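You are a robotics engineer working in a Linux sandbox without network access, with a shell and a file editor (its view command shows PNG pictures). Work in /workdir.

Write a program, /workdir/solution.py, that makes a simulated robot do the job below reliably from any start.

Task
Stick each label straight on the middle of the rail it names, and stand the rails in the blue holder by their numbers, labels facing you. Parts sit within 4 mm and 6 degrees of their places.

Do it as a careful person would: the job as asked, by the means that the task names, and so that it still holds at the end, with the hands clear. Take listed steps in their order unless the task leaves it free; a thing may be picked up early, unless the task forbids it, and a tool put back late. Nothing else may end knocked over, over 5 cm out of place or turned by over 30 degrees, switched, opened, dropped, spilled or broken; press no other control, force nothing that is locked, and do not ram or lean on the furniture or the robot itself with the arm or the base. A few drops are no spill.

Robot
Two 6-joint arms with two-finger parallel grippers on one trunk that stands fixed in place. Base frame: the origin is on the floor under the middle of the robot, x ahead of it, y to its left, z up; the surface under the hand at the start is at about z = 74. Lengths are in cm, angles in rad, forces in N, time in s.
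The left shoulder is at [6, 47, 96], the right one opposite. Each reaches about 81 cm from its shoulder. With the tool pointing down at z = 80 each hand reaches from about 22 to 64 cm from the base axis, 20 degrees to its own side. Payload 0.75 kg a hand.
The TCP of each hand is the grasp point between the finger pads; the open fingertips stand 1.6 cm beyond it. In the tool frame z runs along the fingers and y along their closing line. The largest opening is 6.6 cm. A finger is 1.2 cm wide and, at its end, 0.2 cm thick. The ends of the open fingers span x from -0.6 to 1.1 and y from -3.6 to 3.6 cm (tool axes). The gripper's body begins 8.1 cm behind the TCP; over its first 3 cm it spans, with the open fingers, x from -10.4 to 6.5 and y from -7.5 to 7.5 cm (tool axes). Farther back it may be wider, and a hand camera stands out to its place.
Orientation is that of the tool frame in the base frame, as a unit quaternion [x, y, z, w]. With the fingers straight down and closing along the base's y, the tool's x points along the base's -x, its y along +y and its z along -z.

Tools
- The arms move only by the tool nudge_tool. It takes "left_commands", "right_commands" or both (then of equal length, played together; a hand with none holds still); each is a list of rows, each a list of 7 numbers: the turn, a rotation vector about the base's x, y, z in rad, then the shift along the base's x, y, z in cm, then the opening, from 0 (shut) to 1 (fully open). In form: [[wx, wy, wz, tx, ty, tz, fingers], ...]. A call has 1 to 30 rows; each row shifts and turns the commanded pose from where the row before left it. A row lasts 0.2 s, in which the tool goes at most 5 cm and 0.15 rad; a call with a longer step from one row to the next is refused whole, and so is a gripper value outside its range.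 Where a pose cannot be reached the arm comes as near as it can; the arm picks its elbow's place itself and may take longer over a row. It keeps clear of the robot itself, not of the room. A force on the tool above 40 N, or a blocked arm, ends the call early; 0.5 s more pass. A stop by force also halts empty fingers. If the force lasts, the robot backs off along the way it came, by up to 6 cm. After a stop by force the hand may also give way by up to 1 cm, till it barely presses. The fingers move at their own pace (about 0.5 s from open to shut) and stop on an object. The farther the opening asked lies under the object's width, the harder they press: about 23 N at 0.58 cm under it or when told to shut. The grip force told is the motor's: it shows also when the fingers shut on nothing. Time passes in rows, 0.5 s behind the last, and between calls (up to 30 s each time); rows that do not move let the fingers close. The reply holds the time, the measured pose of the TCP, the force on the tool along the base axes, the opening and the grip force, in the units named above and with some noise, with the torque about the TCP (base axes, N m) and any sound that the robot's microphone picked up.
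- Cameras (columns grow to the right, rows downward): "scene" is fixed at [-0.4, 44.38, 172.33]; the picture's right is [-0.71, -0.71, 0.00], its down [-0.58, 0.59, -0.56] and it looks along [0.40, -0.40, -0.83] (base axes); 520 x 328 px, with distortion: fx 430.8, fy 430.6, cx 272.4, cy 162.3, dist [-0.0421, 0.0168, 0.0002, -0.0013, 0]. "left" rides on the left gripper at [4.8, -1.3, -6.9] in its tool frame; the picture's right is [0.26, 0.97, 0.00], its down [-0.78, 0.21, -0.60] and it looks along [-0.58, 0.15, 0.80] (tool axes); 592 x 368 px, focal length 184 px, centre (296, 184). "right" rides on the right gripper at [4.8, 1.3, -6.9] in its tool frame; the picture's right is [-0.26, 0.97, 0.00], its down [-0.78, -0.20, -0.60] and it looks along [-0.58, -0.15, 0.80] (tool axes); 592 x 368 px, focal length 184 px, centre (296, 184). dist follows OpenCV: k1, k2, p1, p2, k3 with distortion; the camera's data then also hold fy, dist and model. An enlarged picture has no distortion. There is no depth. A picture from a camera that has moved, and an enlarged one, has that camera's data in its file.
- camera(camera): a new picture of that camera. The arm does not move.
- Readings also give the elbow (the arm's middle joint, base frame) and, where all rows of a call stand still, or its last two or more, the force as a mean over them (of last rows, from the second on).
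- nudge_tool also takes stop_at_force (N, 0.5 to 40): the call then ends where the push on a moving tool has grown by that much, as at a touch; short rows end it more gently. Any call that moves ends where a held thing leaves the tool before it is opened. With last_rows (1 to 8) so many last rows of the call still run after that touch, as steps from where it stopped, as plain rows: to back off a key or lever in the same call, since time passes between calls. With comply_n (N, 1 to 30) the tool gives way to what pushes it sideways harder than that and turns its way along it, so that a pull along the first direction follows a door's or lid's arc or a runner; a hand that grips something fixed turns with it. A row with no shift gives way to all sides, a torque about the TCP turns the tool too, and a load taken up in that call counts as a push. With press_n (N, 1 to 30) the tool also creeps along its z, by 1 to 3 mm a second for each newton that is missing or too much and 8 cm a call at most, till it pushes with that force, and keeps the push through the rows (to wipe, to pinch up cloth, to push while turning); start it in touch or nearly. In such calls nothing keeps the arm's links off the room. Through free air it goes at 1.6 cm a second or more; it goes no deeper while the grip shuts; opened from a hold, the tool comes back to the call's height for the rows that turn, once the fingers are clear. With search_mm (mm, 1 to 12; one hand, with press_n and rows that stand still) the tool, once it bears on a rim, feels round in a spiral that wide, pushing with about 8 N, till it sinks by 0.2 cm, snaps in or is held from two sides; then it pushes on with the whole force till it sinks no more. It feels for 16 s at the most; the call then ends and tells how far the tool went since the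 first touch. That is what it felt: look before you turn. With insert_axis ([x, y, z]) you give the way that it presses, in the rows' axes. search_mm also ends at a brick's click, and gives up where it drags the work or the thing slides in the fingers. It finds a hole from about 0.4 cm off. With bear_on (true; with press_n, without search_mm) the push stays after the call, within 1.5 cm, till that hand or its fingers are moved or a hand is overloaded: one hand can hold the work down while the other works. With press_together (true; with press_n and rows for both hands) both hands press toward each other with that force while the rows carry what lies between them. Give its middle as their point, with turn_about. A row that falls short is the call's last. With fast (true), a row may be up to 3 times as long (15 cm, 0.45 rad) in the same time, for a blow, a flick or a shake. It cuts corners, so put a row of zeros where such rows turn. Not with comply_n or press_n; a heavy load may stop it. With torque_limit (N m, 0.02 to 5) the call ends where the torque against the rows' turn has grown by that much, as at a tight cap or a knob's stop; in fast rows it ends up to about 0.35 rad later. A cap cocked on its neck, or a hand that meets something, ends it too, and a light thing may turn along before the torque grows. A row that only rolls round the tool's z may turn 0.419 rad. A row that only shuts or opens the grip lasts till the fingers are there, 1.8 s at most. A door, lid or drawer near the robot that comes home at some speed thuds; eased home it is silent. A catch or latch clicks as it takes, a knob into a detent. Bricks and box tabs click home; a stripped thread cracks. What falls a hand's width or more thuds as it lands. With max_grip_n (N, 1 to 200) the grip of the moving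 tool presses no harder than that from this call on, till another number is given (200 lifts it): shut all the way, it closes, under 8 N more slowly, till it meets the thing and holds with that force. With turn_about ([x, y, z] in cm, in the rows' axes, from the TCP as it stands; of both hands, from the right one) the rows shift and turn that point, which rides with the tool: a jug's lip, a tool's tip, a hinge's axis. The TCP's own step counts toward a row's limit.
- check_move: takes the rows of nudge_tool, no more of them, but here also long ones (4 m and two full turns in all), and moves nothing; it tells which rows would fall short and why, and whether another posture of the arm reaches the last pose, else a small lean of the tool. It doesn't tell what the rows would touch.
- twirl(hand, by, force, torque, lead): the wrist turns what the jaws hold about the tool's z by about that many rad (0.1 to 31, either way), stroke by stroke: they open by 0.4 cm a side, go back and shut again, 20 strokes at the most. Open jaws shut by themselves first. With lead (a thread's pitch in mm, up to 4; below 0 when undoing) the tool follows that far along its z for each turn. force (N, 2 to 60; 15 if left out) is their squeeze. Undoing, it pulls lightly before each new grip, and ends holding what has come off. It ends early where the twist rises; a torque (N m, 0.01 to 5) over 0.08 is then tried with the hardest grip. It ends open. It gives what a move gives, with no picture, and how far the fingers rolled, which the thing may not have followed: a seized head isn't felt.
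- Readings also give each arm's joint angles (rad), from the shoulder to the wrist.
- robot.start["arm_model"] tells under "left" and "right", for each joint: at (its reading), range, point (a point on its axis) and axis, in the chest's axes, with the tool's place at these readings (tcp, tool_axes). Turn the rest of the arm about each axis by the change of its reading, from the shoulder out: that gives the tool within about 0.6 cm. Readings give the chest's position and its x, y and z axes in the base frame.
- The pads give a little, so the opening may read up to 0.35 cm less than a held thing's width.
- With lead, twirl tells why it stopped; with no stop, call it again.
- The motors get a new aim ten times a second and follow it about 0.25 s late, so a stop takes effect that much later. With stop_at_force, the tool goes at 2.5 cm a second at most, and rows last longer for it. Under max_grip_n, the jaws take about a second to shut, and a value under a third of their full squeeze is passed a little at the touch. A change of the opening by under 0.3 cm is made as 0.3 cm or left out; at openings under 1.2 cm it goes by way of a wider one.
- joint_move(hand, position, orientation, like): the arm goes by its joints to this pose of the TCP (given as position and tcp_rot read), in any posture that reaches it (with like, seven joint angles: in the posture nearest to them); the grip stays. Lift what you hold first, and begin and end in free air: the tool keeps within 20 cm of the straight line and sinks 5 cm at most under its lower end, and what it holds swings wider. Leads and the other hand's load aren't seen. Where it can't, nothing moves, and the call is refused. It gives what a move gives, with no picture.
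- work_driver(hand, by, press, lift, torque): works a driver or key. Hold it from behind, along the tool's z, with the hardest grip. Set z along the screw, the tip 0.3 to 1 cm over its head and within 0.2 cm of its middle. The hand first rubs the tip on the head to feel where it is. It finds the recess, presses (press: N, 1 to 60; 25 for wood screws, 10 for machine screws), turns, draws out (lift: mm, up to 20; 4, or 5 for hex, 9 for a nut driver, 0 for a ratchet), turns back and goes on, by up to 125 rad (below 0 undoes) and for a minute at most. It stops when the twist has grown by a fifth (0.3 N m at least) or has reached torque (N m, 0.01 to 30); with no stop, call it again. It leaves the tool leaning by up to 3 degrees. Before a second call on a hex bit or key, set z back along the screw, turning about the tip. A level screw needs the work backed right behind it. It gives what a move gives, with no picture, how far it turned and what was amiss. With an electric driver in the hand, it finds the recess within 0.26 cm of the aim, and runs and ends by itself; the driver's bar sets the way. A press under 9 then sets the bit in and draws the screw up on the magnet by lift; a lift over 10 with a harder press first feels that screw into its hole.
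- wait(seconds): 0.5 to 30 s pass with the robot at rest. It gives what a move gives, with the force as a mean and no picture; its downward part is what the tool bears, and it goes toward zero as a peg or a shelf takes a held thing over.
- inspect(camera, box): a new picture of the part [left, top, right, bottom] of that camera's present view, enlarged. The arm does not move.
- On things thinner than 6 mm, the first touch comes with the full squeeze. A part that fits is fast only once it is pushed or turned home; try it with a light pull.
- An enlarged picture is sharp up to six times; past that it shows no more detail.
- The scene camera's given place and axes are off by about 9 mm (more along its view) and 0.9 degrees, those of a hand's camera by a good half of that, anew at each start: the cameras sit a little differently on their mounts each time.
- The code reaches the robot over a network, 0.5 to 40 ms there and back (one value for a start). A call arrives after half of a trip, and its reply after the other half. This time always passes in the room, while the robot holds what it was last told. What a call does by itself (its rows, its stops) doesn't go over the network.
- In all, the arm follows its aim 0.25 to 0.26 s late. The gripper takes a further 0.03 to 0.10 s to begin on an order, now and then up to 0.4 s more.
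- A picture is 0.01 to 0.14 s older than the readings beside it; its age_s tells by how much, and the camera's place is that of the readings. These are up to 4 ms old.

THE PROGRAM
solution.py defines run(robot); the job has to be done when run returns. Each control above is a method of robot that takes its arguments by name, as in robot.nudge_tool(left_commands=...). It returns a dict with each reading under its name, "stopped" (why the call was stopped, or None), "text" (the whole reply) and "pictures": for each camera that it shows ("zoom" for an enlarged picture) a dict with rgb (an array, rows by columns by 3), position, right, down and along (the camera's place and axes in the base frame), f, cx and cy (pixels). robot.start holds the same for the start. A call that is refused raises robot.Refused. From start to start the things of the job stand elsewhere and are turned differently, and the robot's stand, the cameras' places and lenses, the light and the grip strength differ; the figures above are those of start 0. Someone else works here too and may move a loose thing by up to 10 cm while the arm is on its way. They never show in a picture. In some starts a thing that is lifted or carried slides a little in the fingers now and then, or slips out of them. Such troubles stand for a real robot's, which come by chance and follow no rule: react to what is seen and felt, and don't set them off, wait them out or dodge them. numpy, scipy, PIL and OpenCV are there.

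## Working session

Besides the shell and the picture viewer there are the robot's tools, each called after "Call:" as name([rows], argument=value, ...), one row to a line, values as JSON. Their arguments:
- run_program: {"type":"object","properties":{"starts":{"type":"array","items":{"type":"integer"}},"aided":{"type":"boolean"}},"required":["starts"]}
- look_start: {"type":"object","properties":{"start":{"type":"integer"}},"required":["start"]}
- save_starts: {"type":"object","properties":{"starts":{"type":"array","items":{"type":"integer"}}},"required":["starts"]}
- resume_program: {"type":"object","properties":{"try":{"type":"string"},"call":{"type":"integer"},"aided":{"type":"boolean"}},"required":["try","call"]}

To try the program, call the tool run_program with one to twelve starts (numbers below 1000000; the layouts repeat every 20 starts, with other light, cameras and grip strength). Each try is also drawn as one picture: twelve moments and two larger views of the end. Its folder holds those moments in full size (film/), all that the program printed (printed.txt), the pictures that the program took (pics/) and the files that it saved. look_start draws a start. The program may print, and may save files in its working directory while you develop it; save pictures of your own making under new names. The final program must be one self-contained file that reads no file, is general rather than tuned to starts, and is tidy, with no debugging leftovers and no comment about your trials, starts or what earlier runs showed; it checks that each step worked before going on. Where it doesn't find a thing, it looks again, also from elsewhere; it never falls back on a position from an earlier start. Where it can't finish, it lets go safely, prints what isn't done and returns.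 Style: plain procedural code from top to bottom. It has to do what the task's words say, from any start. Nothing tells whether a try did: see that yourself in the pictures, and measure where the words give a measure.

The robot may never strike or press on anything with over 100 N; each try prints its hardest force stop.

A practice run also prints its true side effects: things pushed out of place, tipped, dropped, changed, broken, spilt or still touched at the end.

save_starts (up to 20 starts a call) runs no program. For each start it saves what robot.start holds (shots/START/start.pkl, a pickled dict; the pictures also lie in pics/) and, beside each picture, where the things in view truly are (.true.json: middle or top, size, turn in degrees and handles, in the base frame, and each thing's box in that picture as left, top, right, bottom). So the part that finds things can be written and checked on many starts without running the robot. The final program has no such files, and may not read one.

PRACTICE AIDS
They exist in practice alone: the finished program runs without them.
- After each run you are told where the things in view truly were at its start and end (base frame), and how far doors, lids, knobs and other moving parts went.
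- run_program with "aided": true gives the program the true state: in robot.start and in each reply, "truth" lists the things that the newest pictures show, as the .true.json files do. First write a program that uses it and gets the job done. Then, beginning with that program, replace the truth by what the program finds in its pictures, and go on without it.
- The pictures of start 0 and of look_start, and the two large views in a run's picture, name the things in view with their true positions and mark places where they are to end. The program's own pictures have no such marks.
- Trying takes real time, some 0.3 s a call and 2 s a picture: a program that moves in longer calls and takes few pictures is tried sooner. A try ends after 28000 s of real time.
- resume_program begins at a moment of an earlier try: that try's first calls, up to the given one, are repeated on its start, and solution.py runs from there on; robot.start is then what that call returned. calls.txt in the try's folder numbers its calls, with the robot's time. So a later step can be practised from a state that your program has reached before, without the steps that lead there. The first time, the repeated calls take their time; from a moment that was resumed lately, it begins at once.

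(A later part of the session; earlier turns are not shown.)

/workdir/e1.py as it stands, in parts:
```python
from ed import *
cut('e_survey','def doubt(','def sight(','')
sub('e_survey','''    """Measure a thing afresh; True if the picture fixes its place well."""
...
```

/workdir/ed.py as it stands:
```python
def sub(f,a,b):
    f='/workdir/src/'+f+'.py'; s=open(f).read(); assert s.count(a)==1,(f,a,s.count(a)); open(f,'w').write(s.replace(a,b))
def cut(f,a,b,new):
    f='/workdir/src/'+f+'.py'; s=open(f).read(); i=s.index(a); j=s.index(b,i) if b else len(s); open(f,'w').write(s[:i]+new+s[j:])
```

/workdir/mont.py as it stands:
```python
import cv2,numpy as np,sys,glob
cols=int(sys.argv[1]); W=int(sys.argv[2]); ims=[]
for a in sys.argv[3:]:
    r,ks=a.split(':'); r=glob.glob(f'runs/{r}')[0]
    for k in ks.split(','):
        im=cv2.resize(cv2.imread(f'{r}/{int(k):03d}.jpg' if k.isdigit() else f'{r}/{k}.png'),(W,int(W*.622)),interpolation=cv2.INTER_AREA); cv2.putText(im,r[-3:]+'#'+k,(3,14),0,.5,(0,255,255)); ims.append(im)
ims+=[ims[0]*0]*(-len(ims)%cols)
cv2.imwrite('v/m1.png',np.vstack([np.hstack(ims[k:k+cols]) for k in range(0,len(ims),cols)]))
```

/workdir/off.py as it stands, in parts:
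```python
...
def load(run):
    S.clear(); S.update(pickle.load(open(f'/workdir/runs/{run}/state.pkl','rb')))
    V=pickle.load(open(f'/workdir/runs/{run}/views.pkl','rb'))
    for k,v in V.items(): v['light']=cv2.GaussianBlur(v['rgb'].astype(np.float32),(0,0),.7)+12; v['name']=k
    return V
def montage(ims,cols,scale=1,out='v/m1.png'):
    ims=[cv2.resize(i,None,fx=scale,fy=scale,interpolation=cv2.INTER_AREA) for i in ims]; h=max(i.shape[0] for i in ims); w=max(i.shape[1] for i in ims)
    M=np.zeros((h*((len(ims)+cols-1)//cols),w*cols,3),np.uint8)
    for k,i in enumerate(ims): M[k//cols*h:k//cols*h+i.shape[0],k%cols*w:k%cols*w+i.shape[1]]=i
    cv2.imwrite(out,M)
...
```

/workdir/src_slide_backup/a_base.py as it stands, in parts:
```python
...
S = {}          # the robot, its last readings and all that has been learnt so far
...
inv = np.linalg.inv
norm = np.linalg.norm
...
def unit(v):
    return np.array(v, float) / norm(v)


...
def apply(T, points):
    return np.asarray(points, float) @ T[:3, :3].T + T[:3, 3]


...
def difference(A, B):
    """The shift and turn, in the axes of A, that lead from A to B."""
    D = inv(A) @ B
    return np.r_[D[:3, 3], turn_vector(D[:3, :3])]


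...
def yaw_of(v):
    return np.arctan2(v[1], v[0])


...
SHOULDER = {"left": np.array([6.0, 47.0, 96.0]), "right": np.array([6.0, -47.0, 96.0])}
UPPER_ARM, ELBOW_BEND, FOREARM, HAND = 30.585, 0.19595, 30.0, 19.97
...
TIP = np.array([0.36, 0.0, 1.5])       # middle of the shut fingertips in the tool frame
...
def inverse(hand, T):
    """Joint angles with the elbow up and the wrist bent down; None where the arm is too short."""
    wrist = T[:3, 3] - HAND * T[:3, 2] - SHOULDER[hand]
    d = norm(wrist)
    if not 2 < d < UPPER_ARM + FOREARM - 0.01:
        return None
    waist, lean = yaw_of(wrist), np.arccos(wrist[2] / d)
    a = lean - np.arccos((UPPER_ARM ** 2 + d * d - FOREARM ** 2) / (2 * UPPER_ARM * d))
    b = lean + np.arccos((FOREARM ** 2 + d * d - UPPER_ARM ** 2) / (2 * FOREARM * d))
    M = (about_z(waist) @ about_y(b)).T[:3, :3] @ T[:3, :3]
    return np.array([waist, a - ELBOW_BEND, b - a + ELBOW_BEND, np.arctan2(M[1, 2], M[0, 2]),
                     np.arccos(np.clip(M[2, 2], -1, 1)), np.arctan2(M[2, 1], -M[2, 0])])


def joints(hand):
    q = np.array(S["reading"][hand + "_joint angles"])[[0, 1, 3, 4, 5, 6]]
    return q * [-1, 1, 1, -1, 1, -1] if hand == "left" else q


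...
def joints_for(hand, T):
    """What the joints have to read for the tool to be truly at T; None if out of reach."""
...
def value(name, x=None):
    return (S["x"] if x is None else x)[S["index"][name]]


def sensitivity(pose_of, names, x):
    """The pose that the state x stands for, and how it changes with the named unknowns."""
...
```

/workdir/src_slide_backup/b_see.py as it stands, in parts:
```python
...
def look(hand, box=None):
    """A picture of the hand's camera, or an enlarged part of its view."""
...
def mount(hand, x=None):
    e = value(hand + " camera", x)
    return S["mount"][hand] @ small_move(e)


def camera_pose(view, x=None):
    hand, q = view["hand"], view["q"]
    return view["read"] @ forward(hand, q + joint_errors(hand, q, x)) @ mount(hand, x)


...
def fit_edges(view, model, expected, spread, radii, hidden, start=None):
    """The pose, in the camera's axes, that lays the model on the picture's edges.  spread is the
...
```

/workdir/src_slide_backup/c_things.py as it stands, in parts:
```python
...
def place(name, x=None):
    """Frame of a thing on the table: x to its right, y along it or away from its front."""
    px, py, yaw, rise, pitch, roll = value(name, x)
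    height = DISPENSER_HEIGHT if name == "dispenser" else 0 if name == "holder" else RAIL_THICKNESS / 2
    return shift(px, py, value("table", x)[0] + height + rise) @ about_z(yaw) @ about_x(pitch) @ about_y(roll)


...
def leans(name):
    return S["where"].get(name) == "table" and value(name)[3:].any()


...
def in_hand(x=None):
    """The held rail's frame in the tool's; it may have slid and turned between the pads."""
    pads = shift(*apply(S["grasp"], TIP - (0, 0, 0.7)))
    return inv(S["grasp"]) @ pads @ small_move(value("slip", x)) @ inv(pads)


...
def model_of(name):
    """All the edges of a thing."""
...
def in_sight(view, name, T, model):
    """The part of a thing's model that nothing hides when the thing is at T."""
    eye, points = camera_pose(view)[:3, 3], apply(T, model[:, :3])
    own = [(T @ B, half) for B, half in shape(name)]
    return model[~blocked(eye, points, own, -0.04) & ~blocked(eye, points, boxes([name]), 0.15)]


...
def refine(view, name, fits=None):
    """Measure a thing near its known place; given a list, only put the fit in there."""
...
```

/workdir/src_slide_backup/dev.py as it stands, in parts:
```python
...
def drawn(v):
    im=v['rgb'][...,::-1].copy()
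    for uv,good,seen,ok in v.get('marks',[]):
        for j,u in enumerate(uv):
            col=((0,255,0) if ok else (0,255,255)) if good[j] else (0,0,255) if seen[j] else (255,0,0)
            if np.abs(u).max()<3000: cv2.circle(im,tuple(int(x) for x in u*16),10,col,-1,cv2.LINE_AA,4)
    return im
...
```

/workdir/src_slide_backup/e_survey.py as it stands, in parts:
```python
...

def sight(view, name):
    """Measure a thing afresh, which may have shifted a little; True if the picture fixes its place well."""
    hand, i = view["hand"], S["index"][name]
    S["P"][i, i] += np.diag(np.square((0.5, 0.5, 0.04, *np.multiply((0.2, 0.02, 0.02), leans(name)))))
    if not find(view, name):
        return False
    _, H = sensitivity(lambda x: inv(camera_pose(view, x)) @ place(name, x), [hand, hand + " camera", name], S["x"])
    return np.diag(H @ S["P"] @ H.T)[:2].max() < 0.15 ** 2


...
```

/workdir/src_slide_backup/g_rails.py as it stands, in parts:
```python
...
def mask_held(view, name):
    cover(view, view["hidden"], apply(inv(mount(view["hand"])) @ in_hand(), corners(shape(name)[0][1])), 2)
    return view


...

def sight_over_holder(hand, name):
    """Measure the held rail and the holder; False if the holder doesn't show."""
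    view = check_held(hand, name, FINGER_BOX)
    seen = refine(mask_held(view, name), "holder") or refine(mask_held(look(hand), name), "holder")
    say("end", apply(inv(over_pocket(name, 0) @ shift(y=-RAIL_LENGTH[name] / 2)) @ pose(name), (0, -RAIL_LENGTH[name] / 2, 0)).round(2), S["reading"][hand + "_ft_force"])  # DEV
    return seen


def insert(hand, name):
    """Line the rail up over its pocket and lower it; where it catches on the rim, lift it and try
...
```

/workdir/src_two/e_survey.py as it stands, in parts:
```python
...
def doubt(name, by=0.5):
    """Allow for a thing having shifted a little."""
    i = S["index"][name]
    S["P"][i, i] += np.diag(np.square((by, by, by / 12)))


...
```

View /workdir/v/m1.png

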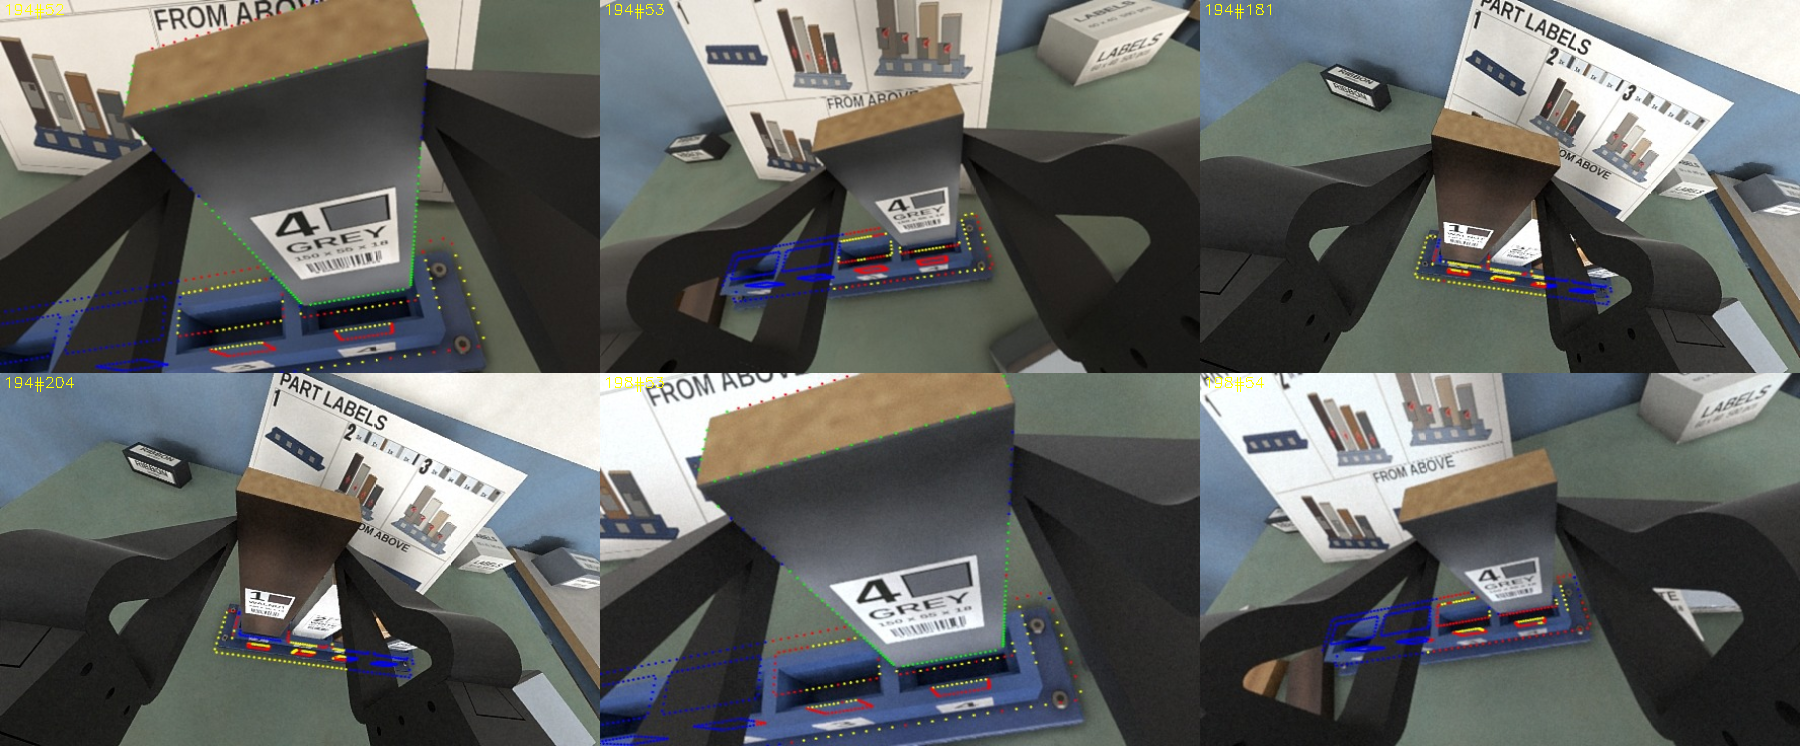

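```bash
cd /workdir && grep -E "^(04[6-9]|05[0-5]|17[5-9]|18[01]|19[89]|20[0-4]) holder" runs/105_start194/notes.txt | tr '\n' ';'; echo; grep -E "^(0[0-9][0-9]|1[01][0-9]) holder" runs/105_start198/notes.txt | sed 's/ holder//' | tr '\n' ';'; echo; sed -n '/^def fit_edges/,/^def measure_fingers/p' src/b_see.py; cat off.py py.sh
```

```text
048 holder NO 76 0.38;049 holder NO 51 0.25;050 holder NO 67 0.34;051 holder NO 50 0.24;052 holder NO 84 0.44;053 holder NO 57 0.28;176 holder NO 56 0.45;177 holder NO 103 0.46;178 holder NO 58 0.40;179 holder NO 107 0.51;180 holder NO 54 0.40;181 holder NO 113 0.54;199 holder NO 53 0.41;200 holder NO 103 0.48;201 holder NO 47 0.37;202 holder NO 115 0.53;203 holder NO 38 0.35;204 holder NO 101 0.53;
002 NO 291 0.87;002 NO 291 0.70;002 NO 283 0.89;006 NO 464 0.94;006 NO 371 0.78;006 NO 360 0.84;006 NO 464 0.93;008 NO 473 0.94;008 NO 355 0.74;008 NO 393 0.79;008 NO 473 0.94;014 NO 482 0.96;014 NO 374 0.78;014 NO 482 0.96;018 NO 318 0.78;018 NO 274 0.59;004 ok 216 0.94;010 ok 107 0.88;012 NO 0 0.00;049 NO 77 0.34;050 NO 68 0.30;051 NO 91 0.41;052 NO 77 0.35;053 NO 81 0.39;054 NO 54 0.26;057 NO 330 0.87;057 NO 244 0.83;057 NO 287 0.82;061 NO 96 0.41;062 NO 84 0.37;063 NO 89 0.39;064 NO 70 0.31;065 NO 79 0.36;066 NO 73 0.33;069 NO 340 0.90;069 NO 247 0.83;069 NO 292 0.82;073 NO 72 0.32;074 NO 75 0.32;075 NO 85 0.38;076 NO 71 0.31;077 NO 81 0.38;078 NO 68 0.31;081 NO 351 0.82;081 NO 258 0.73;081 NO 306 0.82;110 NO 29 0.27;111 ok 312 0.99;112 ok 85 0.80;113 ok 83 0.81;114 ok 85 0.80;115 ok 90 0.80;116 ok 97 0.84;
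def fit_edges(view, model, expected, spread, radii, hidden, start=None):
    """The pose, in the camera's axes, that lays the model on the picture's edges.  spread is the
    covariance of the expected pose."""
    T, stiffness = (expected if start is None else start), inv(spread)
    for radius in radii:
        found, normal, weight, seen = find_edges(view, model, T, radius, hidden)
        for share in (0.6, 0.4, 0.3, 0.25):
            points = apply(T, model[:, :3])
            error = ((pixels(view, points) - found) * normal).sum(1)
            depth = np.maximum(points[:, 2:], 0.5)
            slope = (np.c_[normal, -(normal * points[:, :2]).sum(1) / depth[:, 0]] * view["f"] / depth) @ T[:3, :3]
            J = np.c_[slope, np.cross(model[:, :3], slope)]
            scale = max(0.7, radius * share)
            w = weight / (1 + (error / scale) ** 2) ** 2 / (4 * scale ** 2)
            information = J.T @ (J * w[:, None])
            T = T @ small_move(-np.linalg.solve(information + stiffness,
                                                J.T @ (w * error) + stiffness @ difference(expected, T)))
    good = (weight > 0.2) & (np.abs(error) < 1.2)
    return dict(pose=T, information=information, good=good, seen=seen, count=good.sum(),
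                share=good.sum() / max(seen.sum(), 1))


def search_edges(view, model, expected, spread, hidden):
    """Like fit_edges, but from several first guesses where the expected pose is vague."""
    points = model[::7, :3]
    uv = pixels(view, apply(expected, points))
    inside = (uv > 0).all(1) & (uv < view["rgb"].shape[1::-1]).all(1)
    root, chance = np.linalg.cholesky(spread), np.random.default_rng(0)
    guesses = [expected @ small_move(root @ chance.normal(size=6)) for _ in range(48)]
    blur = np.mean([norm(pixels(view, apply(T, points)) - uv, axis=1)[inside].mean() for T in guesses]
                   ) if inside.any() else 0
    radii = [r for r in (12, 8, 5) if r < 2.5 * blur + 3] + [3, 2, 2]
    best = fit_edges(view, model, expected, 4 * spread, radii, hidden)
    starts = [(expected, (3, 2, 2))] + [(T, radii) for T in guesses[:max(0, int(2 * blur - 6))]]
    for T, radii in starts:
        if best["share"] > 0.87 and best["count"] > 40:
            break
        best = max(best, fit_edges(view, model, expected, 4 * spread, radii, hidden, T), key=lambda f: f["count"])
    return best


def measure(view, model, pose_of, names, hidden, slack=(0.05, 0.003), least=(30, 0.55), accept=None):
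    """Find a model near where the filter expects it in the picture, and learn from that."""
    if len(model) < least[0]:
        return False
    expected, H = sensitivity(pose_of, names, S["x"])
    floor = np.diag(np.repeat(slack, 3) ** 2)
    fit = search_edges(view, model, expected, H @ S["P"] @ H.T + 4 * floor, hidden)
    fit["noise"] = inv(fit["information"] + np.diag([0.01] * 3 + [1] * 3)) + floor
    ok = (fit["count"] >= least[0] and fit["share"] >= least[1] and (accept is None or accept(fit))
          and learn(pose_of, names, fit["pose"], fit["noise"]))
    note(view, model, fit, names, ok)  # DEV
    return ok


def fingers_model(opening):
    return np.vstack([edge(*on_finger([a, b, (0.15, 0.6, -0.6)], side, opening), -1, count)[1:-1]
                      for side in (1, -1) for a, b, count in FINGER_EDGES])


def measure_fingers(hand, views):
import glob,sys,pickle,time
exec(''.join(open(f).read() for f in sorted(glob.glob('/workdir/src/[a-z]_*.py'))+['/workdir/src/dev.py']))
def load(run):
    S.clear(); S.update(pickle.load(open(f'/workdir/runs/{run}/state.pkl','rb')))
    V=pickle.load(open(f'/workdir/runs/{run}/views.pkl','rb'))
    for k,v in V.items(): v['light']=cv2.GaussianBlur(v['rgb'].astype(np.float32),(0,0),.7)+12; v['name']=k
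    return V
def montage(ims,cols,scale=1,out='v/m1.png'):
    ims=[cv2.resize(i,None,fx=scale,fy=scale,interpolation=cv2.INTER_AREA) for i in ims]; h=max(i.shape[0] for i in ims); w=max(i.shape[1] for i in ims)
    M=np.zeros((h*((len(ims)+cols-1)//cols),w*cols,3),np.uint8)
    for k,i in enumerate(ims): M[k//cols*h:k//cols*h+i.shape[0],k%cols*w:k%cols*w+i.shape[1]]=i
    cv2.imwrite(out,M)
PAL=np.array([(60,160,60),(30,50,110),(255,255,255),(0,160,255),(130,130,130),(255,60,0),(200,0,200),(0,0,0)],np.uint8)
def upgrade(x,index):
    """old state -> new layout"""
    P=S['P']; S['x'],S['P'],S['index']=np.zeros(0),np.zeros((0,0)),{}
    for n,i in index.items():
        m=list(x[i]); sd=list(np.sqrt(np.diag(P)[i]))
        if len(m)==3: m+=[0]*3; sd=[.1,.1,.005,0,0,0]
        add_unknown(n,m,sd)
    S.setdefault('fallen',set())
cd /workdir; OMP_NUM_THREADS=1 PYTHONPATH=/workdir:$PYTHONPATH python3 "$@"
```

```bash
cd /workdir && cat > an50.py <<'EOF'
from off import *
V=load('105_start194')
ims=[]
for k in ('052','053','180','181'):
    v=V[k]; S['x'][:len(v['x'])]=v['x']; hand=v['hand']; P0=S['P'].copy()
    if k<'100': S['where'].update(grey='right',oak='table',white='table',walnut='table')
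    else: S['where'].update(grey='holder',oak='holder',white='holder',walnut='left')
    held=[n for n in S['where'] if S['where'][n]==hand][0]; w=S['where'].pop(held)
    _,H=sensitivity(lambda x: inv(camera_pose(v,x))@place('holder',x),[hand,hand+' camera','holder','table'],S['x'])
    print(k,np.sqrt(np.diag(H@S['P']@H.T)),v['q'] if 'q' in v else v.keys(), apply(inv(place('holder')),camera_pose(v)[:3,3]))
    i=S['index']['holder']; S['P'][i,i]+=np.diag(np.square((.5,.5,.02,0,0,0)))
    f=[]; refine(v,'holder',f); print(NOTES[-1], [difference(inv(camera_pose(v))@place('holder'),a['pose']) for a in f], value('holder')[:3])
    S['P']=P0; S['where'][held]=w; ims.append(drawn(v))
montage(ims,2,1.5)
EOF
bash py.sh an50.py; python3 - <<'EOF'
import cv2,numpy as np
a=[cv2.imread(f'/workdir/runs/105_start194/m{k}.png') for k in (5,6,8)]
cv2.imwrite('/workdir/v/m2.png',np.hstack(a))
EOF
```

```text
052 [0.062 0.066 0.017 0.001 0.001 0.004] [ 0.7    0.347  2.058 -1.99   0.754 -0.749] [11.916 -5.874 24.934]
052 holder NO 161 0.87 [array([ 0.14 , -0.87 , -0.065, -0.001,  0.   , -0.002])] [ 52.446 -12.52   -1.556]
053 [0.062 0.066 0.017 0.001 0.001 0.004] [ 0.7    0.347  2.058 -1.99   0.754 -0.749] [11.926 -5.874 24.934]
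053 holder NO 202 0.94 [array([ 0.139, -0.909, -0.026, -0.009, -0.002, -0.001])] [ 52.446 -12.519  -1.556]
180 [0.09  0.1   0.049 0.001 0.001 0.004] [-1.086  0.805  0.922  1.21   1.063  1.634] [-11.776  -6.214  35.086]
180 holder NO 144 0.87 [array([-0.149,  1.184,  0.224,  0.001,  0.001,  0.004])] [ 51.964 -12.55   -1.561]
181 [0.09  0.1   0.049 0.001 0.001 0.004] [-1.086  0.805  0.922  1.21   1.063  1.634] [-11.769  -6.218  35.086]
181 holder NO 158 0.82 [array([-0.107,  1.207,  0.089, -0.001, -0.   ,  0.002])] [ 51.964 -12.549  -1.561]
```

View /workdir/v/m1.png

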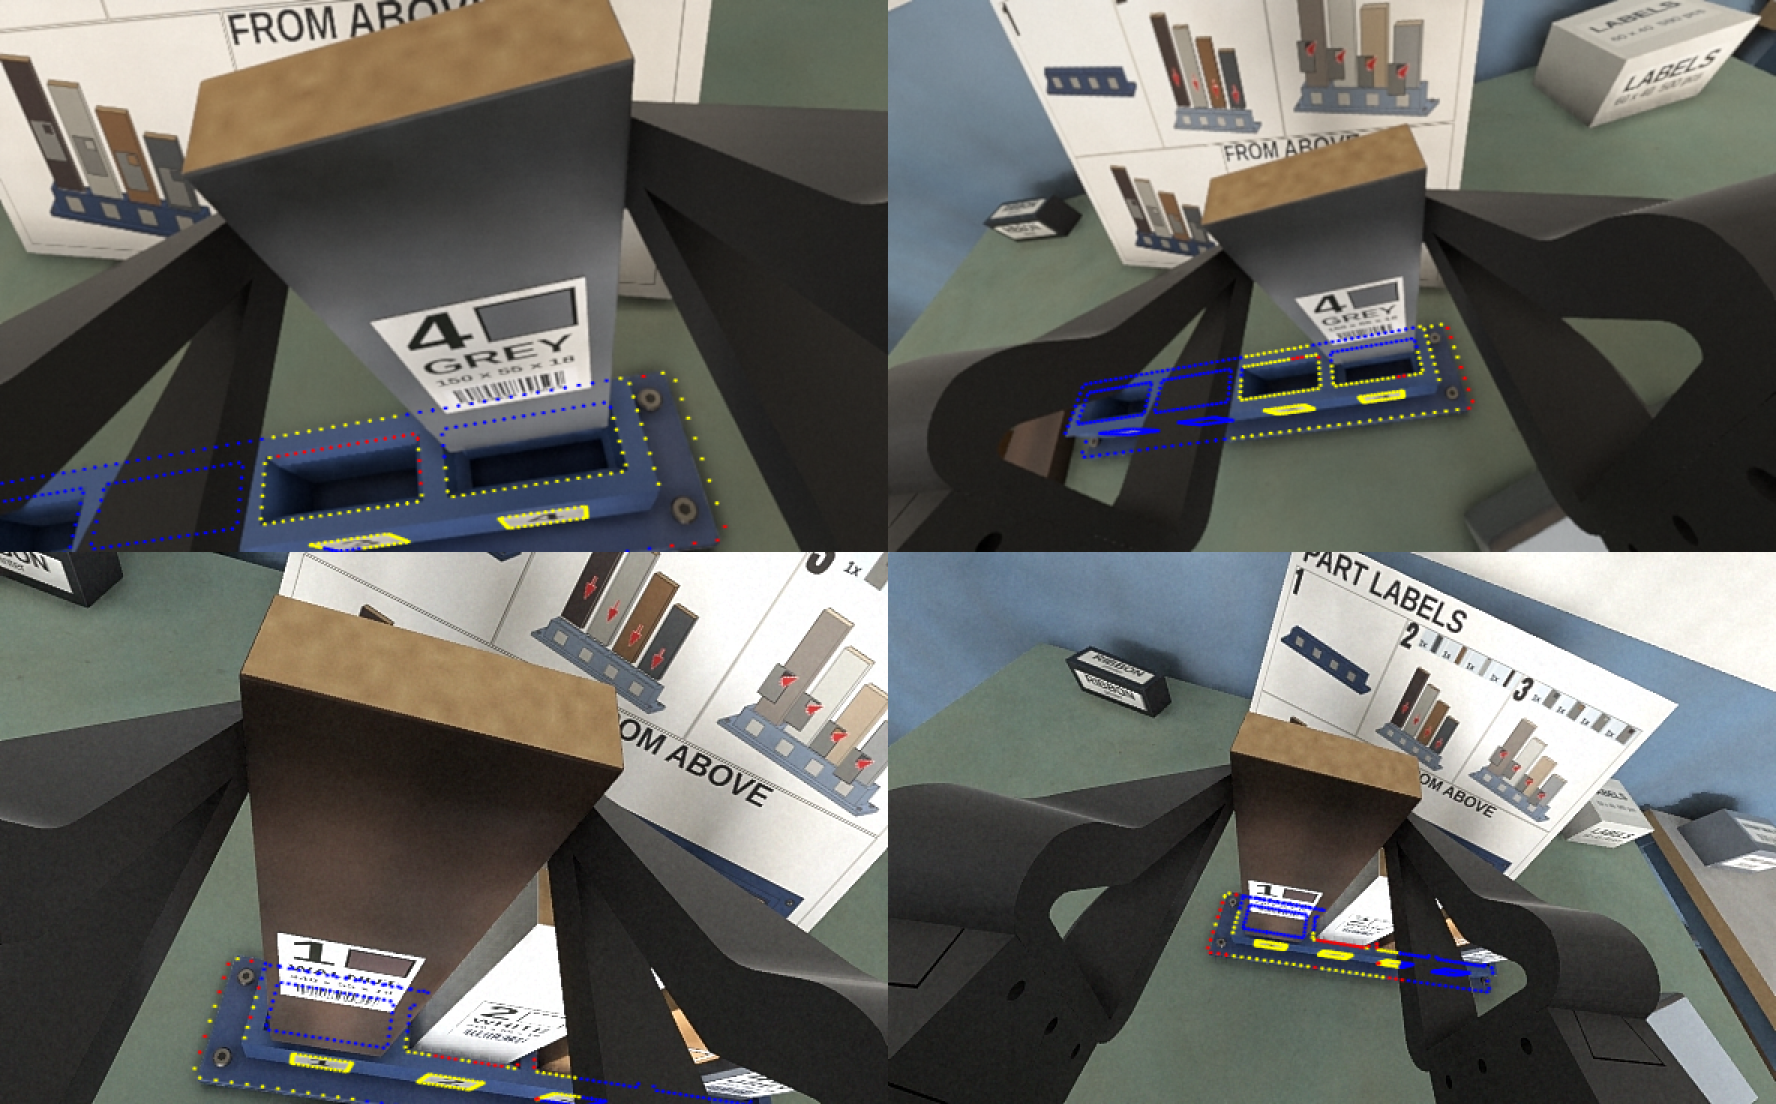

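View /workdir/v/m2.png

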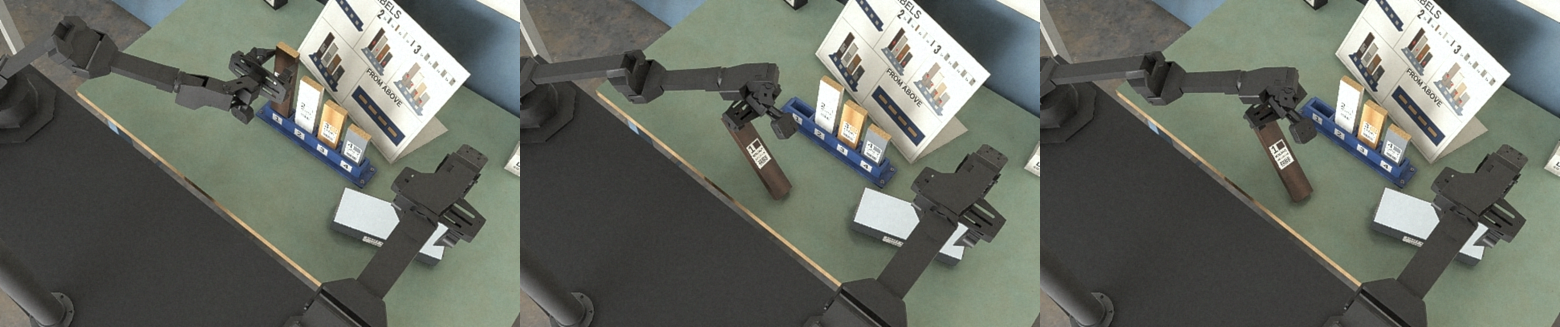

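```bash
cd /workdir && cat > an51.py <<'EOF'
from off import *
V=load('105_start194')
print(joints('left'), S['reading']['text'][:600])
for T in S['way']: print(joints_for('left',T@inv(in_hand())).round(2),(T@inv(in_hand()))[:3,3].round(1))
print(value('slip'))
EOF
bash py.sh an51.py; sed -n 355,390p runs/105_start194/log.txt | grep -v STOP | cut -c1-200
```

```text
[-0.044  0.846  0.031 -0.047  2.211  0.003] time: 1234.6
left_position: [56.46, 44.05, 110.65]
left_tcp_rot: [0.037, 0.999, -0.019, 0.026]
left_ft_force: [2.4, -0.8, 2.1]
left_torque: [-0.01, 0.09, -0.03]
left_finger_gap: 6.55
left_grip_force: 0.0
left_joint angles: [0.044, 0.846, 0.0, 0.031, 0.047, 2.211, -0.003]
left_elbow: [32.4, 45.91, 111.41]
right_position: [31.74, -46.95, 106.78]
right_tcp_rot: [-0.002, 1.0, 0.007, -0.021]
right_ft_force: [-2.4, 0.7, -1.7]
right_torque: [-0.03, -0.11, -0.04]
right_finger_gap: 6.59
right_grip_force: 0.1
right_joint angles: [-0.009, -0.309, 0.0, 1.868, 0.014, 1.625, -0.012]
right_elbow: [2.6, -47.0
[-0.94  0.59  1.8  -0.4   0.53  0.96] [30.3  6.7 77.3]
[-0.99  0.58  1.62 -0.14  0.83  0.72] [30.7  6.2 81.2]
[-1.01  0.63  1.38 -0.02  1.16  0.67] [31.8  5.7 84.8]
[-1.04  0.73  1.1   0.1   1.48  0.73] [33.3  5.1 88. ]
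[-1.08  0.87  0.78  0.24  1.76  0.87] [34.7  4.4 90.8]
[-1.13  1.02  0.47  0.45  1.97  1.1 ] [35.6  3.7 93.1]
[-1.2   1.01  0.47  0.66  1.97  1.3 ] [35.5  3.1 95.8]
[-1.29  0.79  0.89  0.83  1.76  1.32] [33.9  3.3 97.9]
[-1.4   0.55  1.38  1.03  1.54  1.24] [30.9  4.9 99.4]
[-1.51  0.29  1.9   1.3   1.35  1.04] [ 27.1   8.8 100.1]
[-1.51  0.24  1.87  1.28  1.36  1.12] [ 27.1   8.8 102.7]
[-1.17  0.72  1.08  1.29  1.13  1.52] [ 45.6  -1.9 102.7]
[-1.1   0.79  0.94  1.27  1.08  1.61] [ 49.6  -1.8 102.7]
[-0.016 -0.335 -1.122 -0.129 -0.007  0.009]
[1157s #198] slip [-0.   -0.37 -1.17 -0.12 -0.    0.  ]
[1164s #199] slip [-0.02 -0.33 -1.15 -0.12 -0.    0.01]
[1164s #200] end [-0.29  1.64 -0.07] [-5.5, 9.3, -1.3]
[1165s #201] slip [-0.02 -0.33 -1.14 -0.11 -0.    0.  ]
[1165s #202] end [-0.07  1.32 -0.04] [-5.5, 11.6, -1.6]
[1166s #203] slip [-0.02 -0.34 -1.12 -0.13 -0.01  0.01]
[1166s #204] end [0.09 0.7  0.22] [2.1, -4.0, -0.8]
[1166s #204] SETBACK the holder is not under the walnut rail
[1166s #204]   reading None [5.46, 6.59]
[1166s #204]   truth [[51.1, -2.4, 91.1], -90.0, 90]
[1179s #204] SETBACK the left arm was stopped with the walnut rail
[1179s #204]   reading stopped in row 9 (left hand): the arm was blocked; the commanded pose is now the measured one [5.46, 6.59]
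[1179s #204]   truth [[32.6, -3.5, 82.8], 0.0, 40]
[1184s #204] SETBACK the left arm is held back
[1184s #204]   reading None [5.46, 6.59]
[1184s #204]   truth [[33.2, -4.1, 82.4], -9.0, 39]
[1188s #204] SETBACK the left arm was stopped on its way
[1188s #204]   reading stopped in row 8 (left hand): the arm was blocked; the commanded pose is now the measured one [5.46, 6.59]
[1188s #204]   truth [[33.2, -4.1, 82.4], -9.0, 39]
[1195s #204] SETBACK the left arm is held back
[1195s #204]   reading stopped in row 6 (left hand): the arm was blocked; the commanded pose is now the measured one [5.46, 6.59]
[1195s #204]   truth [[33.3, -4.2, 82.3], -8.0, 39]
[1202s #204] SETBACK the left arm is held back
[1202s #204]   reading stopped in row 6 (left hand): the arm was blocked; the commanded pose is now the measured one [5.46, 6.59]
[1202s #204]   truth [[33.4, -4.2, 82.6], -8.0, 40]
[1209s #204] SETBACK the left arm is held back
[1209s #204]   reading stopped in row 6 (left hand): the arm was blocked; the commanded pose is now the measured one [5.46, 6.59]
[1209s #204]   truth [[33.4, -4.3, 82.7], -8.0, 41]
```

```bash
cd /workdir && cat > e2.py <<'EOF'
from ed import *
sub('a_base','''    """Joint angles with the elbow up and the wrist bent down; None where the arm is too short."""
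    wrist = T[:3, 3] - HAND * T[:3, 2] - SHOULDER[hand]
    d = norm(wrist)
    if not 2 < d < UPPER_ARM + FOREARM - 0.01:
        return None
    waist, lean = yaw_of(wrist), np.arccos(wrist[2] / d)
''','''    """Joint angles with the elbow up and the wrist bent down; None where the arm is too short.
    It is never quite stretched, or the elbow might snap through."""
    wrist = T[:3, 3] - HAND * T[:3, 2] - SHOULDER[hand]
    if not 2 < norm(wrist) < UPPER_ARM + FOREARM + 1:
        return None
    waist, lean, d = yaw_of(wrist), np.arccos(unit(wrist)[2]), min(norm(wrist), UPPER_ARM + FOREARM - 1.1)
''')
sub('e_survey','''def sight(view, name):
    """Measure a thing afresh, which may have shifted a little; True if the picture fixes its place well."""
    hand, i = view["hand"], S["index"][name]
    S["P"][i, i] += np.diag(np.square((0.5, 0.5, 0.04, *np.multiply((0.2, 0.02, 0.02), leans(name)))))
''','''def doubt(name):
    """Allow for a thing having shifted a little, or for the arm erring otherwise in a new posture."""
    i = S["index"][name]
    S["P"][i, i] += np.diag(np.square((0.5, 0.5, 0.04, *np.multiply((0.2, 0.02, 0.02), leans(name)))))


def sight(view, name):
    """Measure a thing afresh; True if the picture fixes its place well."""
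    hand = view["hand"]
    doubt(name)
''')
sub('g_rails','''    seen = refine(mask_held(view, name), "holder") or refine(mask_held(look(hand), name), "holder")
''','''    seen = refine(mask_held(view, name), "holder")
    if not seen:
        doubt("holder")
        seen = refine(mask_held(look(hand), name), "holder")
''')
sub('g_rails','''    sight_over_holder(hand, name)
    insert(hand, name)''','''    doubt("holder")
    sight_over_holder(hand, name)
    insert(hand, name)''')
EOF
python3 e2.py; sed -n 94,112p runs/105_start194/log.txt | cut -c1-150; python3 mont.py 3 600 105*194:70,74,m2
```

```text
[346s #65] end [ 0.   -3.87 -0.1 ] [-0.1, 0.2, 2.2]
[348s #66] standing [ 0.1  -0.16 -0.   -0.01 -0.   -0.  ] 101 0.99
[348s #66] carry oak left [ 36. -12.]
[373s #68] check oak [-0.03 -0.04 -0.  ] False
[395s #70] check oak [-0.01 -0.03  0.  ] False
[411s #70] SETBACK the fingers met something at the oak rail
[411s #70]   reading None [6.49, 6.32]
[411s #70]   truth [[43.0, 17.5, 74.9], -90.0, 0]
[414s #70] carry oak left [ 36. -12.]
[425s #72] check oak [ 0.02  0.   -0.  ] False
[447s #74] check oak [-0.    0.01 -0.  ] False
[464s #74] SETBACK the fingers met something at the oak rail
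[464s #74]   reading None [6.43, 6.32]
[464s #74]   truth [[43.0, 17.5, 74.9], -90.0, 0]
[466s #74] carry oak left [ 36. -12.]
[479s #75] check oak [0.03 1.34 0.01] True
[486s #77] check oak [ 0.01 -1.31 -0.01] False
[502s #77] shut [42.76 17.64 76.72] [-2.6, 3.5, 14.8] gap 5.46 22.8  
[504s #78] slip [ 0.05  1.   -0.49  0.   -0.    0.01]
```

View /workdir/v/m1.png

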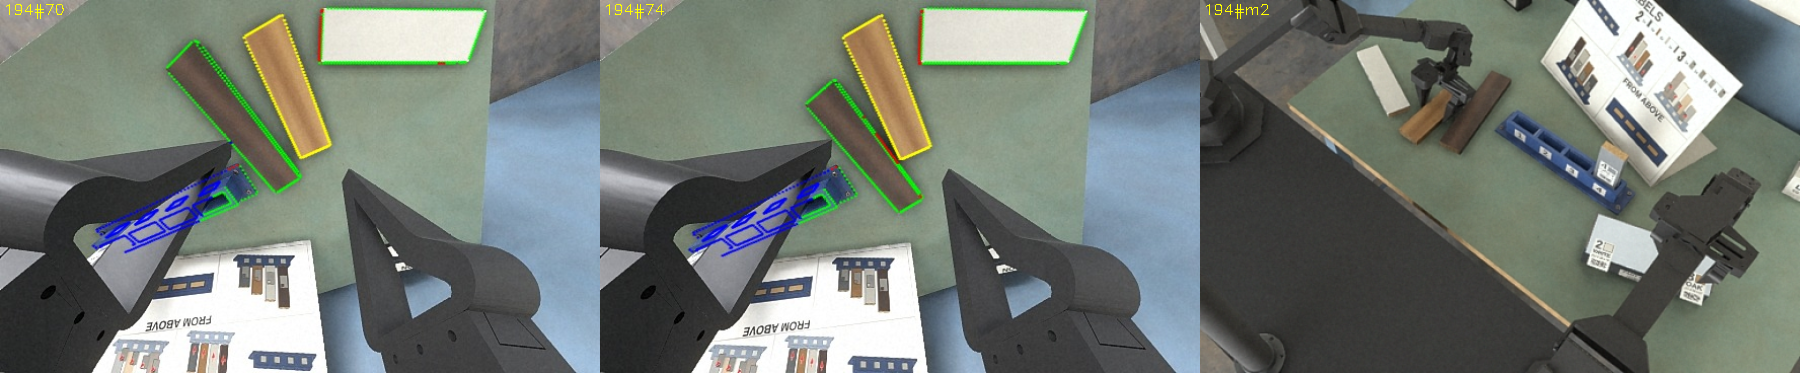

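```bash
cd /workdir && grep -E "^(067|069|075|076) " runs/105_start194/notes.txt | tr '\n' ';'; python3 mont.py 2 700 105*194:67,69,75,76; grep -h "check .* False" runs/105*/log.txt runs/096*/log.txt | wc -l;  grep -h "check .* True" runs/105*/log.txt runs/096*/log.txt | wc -l; grep "check .* False" runs/105*/log.txt runs/096*/log.txt | cut -c6-70 | tr '\n' ';'
```

```text
067 oak NO 92 1.00;069 oak NO 95 0.98;075 oak ok 96 1.00;076 oak ok 94 1.00;42
653
105_start193/log.txt:[509s #92] check white [-0.06  0.05  0.  ] F;105_start193/log.txt:[697s #124] check walnut [ 0.09 -0.05 -0.  ];105_start194/log.txt:[373s #68] check oak [-0.03 -0.04 -0.  ] Fal;105_start194/log.txt:[395s #70] check oak [-0.01 -0.03  0.  ] Fal;105_start194/log.txt:[425s #72] check oak [ 0.02  0.   -0.  ] Fal;105_start194/log.txt:[447s #74] check oak [-0.    0.01 -0.  ] Fal;105_start194/log.txt:[486s #77] check oak [ 0.01 -1.31 -0.01] Fal;105_start194/log.txt:[696s #112] check white [-0.15  0.41  0.  ] ;105_start195/log.txt:[534s #93] check white [ 0.02  0.14 -0.  ] F;105_start195/log.txt:[736s #124] check walnut [ 0.05 -0.01 -0.  ];105_start195/log.txt:[751s #126] check walnut [-0.02  0.03  0.  ];105_start195/log.txt:[782s #130] check walnut [-0.03  0.06 -0.  ];105_start197/log.txt:[274s #56] check oak [ 0.07 -0.01 -0.  ] Fal;105_start199/log.txt:[305s #58] check oak [ 0.06 -0.18 -0.  ] Fal;105_start199/log.txt:[517s #98] check white [-0.03 -0.03 -0.  ] F;105_start199/log.txt:[539s #100] check white [ 0.02 -0.01 -0.  ] ;105_start199/log.txt:[574s #104] check white [-0.28  0.07 -0.03] ;096_start181/log.txt:[321s #62] check oak [ 0.   -0.13 -0.  ] Fal;096_start181/log.txt:[625s #103] check white [ 0.    0.05 -0.  ] ;096_start181/log.txt:[646s #105] check white [-0.04  0.03 -0.  ] ;096_start181/log.txt:[681s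 #109] check white [-0.12 -0.   -0.01] ;096_start183/log.txt:[335s #61] check oak [-0.01 -0.06  0.  ] Fal;096_start183/log.txt:[358s #63] check oak [-0.03 -0.04 -0.  ] Fal;096_start183/log.txt:[599s #110] check white [-0.03 -0.06 -0.  ] ;096_start184/log.txt:[730s #133] check walnut [-0.12 -0.02  0.  ];096_start185/log.txt:[772s #142] check walnut [ 0.06 -0.09 -0.  ];096_start188/log.txt:[291s #56] check oak [-0.01  0.07 -0.  ] Fal;096_start188/log.txt:[310s #58] check oak [-0.    0.02 -0.  ] Fal;096_start188/log.txt:[747s #137] check walnut [-0.06 -0.01 -0.  ];096_start191/log.txt:[796s #154] check white [ 0.02 -0.01  0.  ] ;096_start191/log.txt:[812s #156] check white [-0.05 -0.02  0.  ] ;096_start191/log.txt:[855s #161] check white [ 0.08 -0.02  0.  ] ;096_start191/log.txt:[874s #163] check white [-0.02  0.02  0.  ] ;096_start191/log.txt:[890s #165] check white [-0.   -0.03 -0.  ] ;096_start191/log.txt:[920s #169] check white [ 0.01 -0.02  0.  ] ;096_start191/log.txt:[1100s #183] check white [ 0.12 -0.13  0.  ];096_start191/log.txt:[1171s #188] check white [ 0.13  0.38 -0.  ];096_start192/log.txt:[320s #61] check oak [-3.91  8.87  0.01] Fal;096_start192/log.txt:[740s #135] check walnut [-0.07  0.03  0.  ];096_start192/log.txt:[758s #137] check walnut [ 0.02 -0.    0.  ];096_start192/log.txt:[929s #162] check walnut [-0.04  0.17  0.  ];096_start192/log.txt:[1025s #175] check walnut [0.03 0.1  0.  ] F;
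```

View /workdir/v/m1.png

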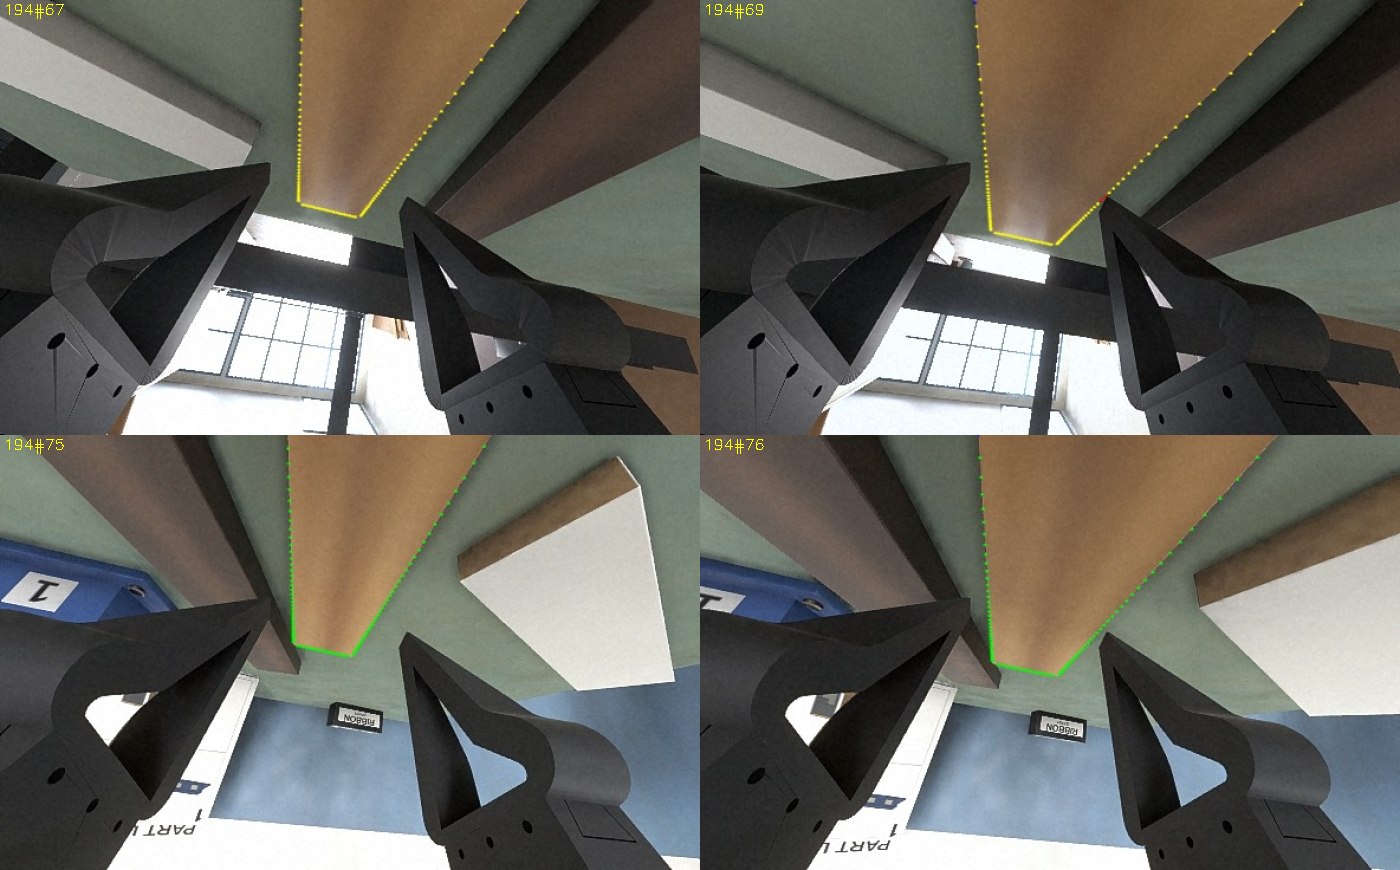

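```bash
cd /workdir && cat > an52.py <<'EOF'
from off import *
import re
for d in sorted(glob.glob('runs/105*'))+sorted(glob.glob('runs/096*')):
    V=load(d[5:]); out={}
    for l in open(d+'/log.txt'):
        m=re.match(r'\[\d+s #(\d+)\] check (\w+) .*(True|False)',l)
        if not m: continue
        k=int(m[1])-(m[3]=='False'); name=m[2]; v=V[f'{k:03d}']; nx=V.get(f'{k+1:03d}')
        if nx is None: continue
        S['x'][:len(nx['x'])]=nx['x']; S['where']={name:'table'}
        if name=='dispenser': S['on liner']={}
        E=inv(camera_pose(v))@place(name)
        f=fit_edges(v,in_sight(v,name,place(name),model_of(name)),E,np.diag(np.square((1,1,1,.04,.04,.04))),(8,5,3,2,2),v['hidden'])
        if f['share']>.85 and f['count']>50:
            D=difference(E,f['pose']); tip=apply(inv(mount(v['hand'])),TIP); dz=(apply(inv(f['pose']),tip)-apply(inv(E),tip))[2]
            out.setdefault(v['hand'][0]+('D' if name=='dispenser' else ''),[]).append([dz,np.degrees(norm(D[3:5]))])
    print(d[-3:],*[f"{h}: n{len(a)} dz {np.min(a,0)[0]:.2f}..{np.max(a,0)[0]:.2f} tilt {np.mean(a,0)[1]:.1f}/{np.max(a,0)[1]:.1f} |" for h,a in sorted(out.items())])
EOF
bash py.sh an52.py
```

```text
186 l: n13 dz -0.05..0.07 tilt 0.3/0.6 | r: n20 dz -0.11..0.11 tilt 1.3/5.0 |
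193 l: n6 dz -0.01..0.06 tilt 0.2/0.3 | r: n20 dz -0.04..0.22 tilt 1.0/6.2 | rD: n1 dz 0.20..0.20 tilt 0.3/0.3 |
194 l: n18 dz -0.28..0.12 tilt 0.5/1.0 | r: n18 dz -0.11..0.18 tilt 1.2/3.3 |
195 l: n9 dz -0.04..0.17 tilt 0.3/0.6 | r: n21 dz -0.03..0.16 tilt 1.0/3.2 | rD: n1 dz 0.07..0.07 tilt 0.2/0.2 |
196 l: n11 dz -0.01..0.05 tilt 0.2/0.3 | r: n19 dz -0.05..0.10 tilt 0.4/1.0 | rD: n1 dz 0.04..0.04 tilt 0.1/0.1 |
197 l: n3 dz -0.08..0.02 tilt 0.1/0.3 | r: n24 dz -0.02..0.20 tilt 1.1/5.9 | rD: n1 dz -0.04..-0.04 tilt 0.1/0.1 |
198 l: n3 dz 0.05..0.10 tilt 0.3/0.5 | r: n35 dz -0.11..0.36 tilt 0.8/3.5 |
199 l: n3 dz 0.01..0.05 tilt 0.3/0.5 | r: n32 dz -0.03..0.37 tilt 1.1/5.9 | rD: n1 dz 0.09..0.09 tilt 0.1/0.1 |
181 l: n3 dz 0.01..0.10 tilt 0.4/0.5 | r: n31 dz -0.10..0.36 tilt 0.7/2.6 | rD: n3 dz 0.01..0.05 tilt 0.2/0.2 |
183 l: n6 dz 0.01..0.15 tilt 0.4/1.0 | r: n24 dz -0.09..0.15 tilt 0.9/3.6 | rD: n1 dz 0.07..0.07 tilt 0.1/0.1 |
184 l: n12 dz -0.03..0.13 tilt 0.5/1.5 | r: n20 dz -0.15..0.12 tilt 0.7/5.6 | rD: n1 dz 0.04..0.04 tilt 0.1/0.1 |
185 l: n11 dz 0.01..0.07 tilt 0.4/1.5 | r: n23 dz -0.03..0.27 tilt 0.5/4.6 | rD: n1 dz 0.09..0.09 tilt 0.1/0.1 |
188 l: n9 dz -0.02..0.10 tilt 0.3/0.5 | r: n16 dz -0.11..0.11 tilt 1.0/4.0 | rD: n1 dz 0.08..0.08 tilt 0.1/0.1 |
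190 l: n16 dz -0.03..0.12 tilt 0.4/0.7 | r: n17 dz -0.10..0.14 tilt 1.5/4.7 |
191 l: n9 dz -0.13..0.14 tilt 0.2/0.5 | r: n30 dz -0.23..0.48 tilt 0.5/1.9 | rD: n3 dz -0.07..0.13 tilt 0.2/0.4 |
192 l: n15 dz -0.10..0.25 tilt 0.4/1.2 | r: n36 dz -0.19..0.21 tilt 1.2/2.0 | rD: n1 dz -0.01..-0.01 tilt 0.2/0.2 |
```

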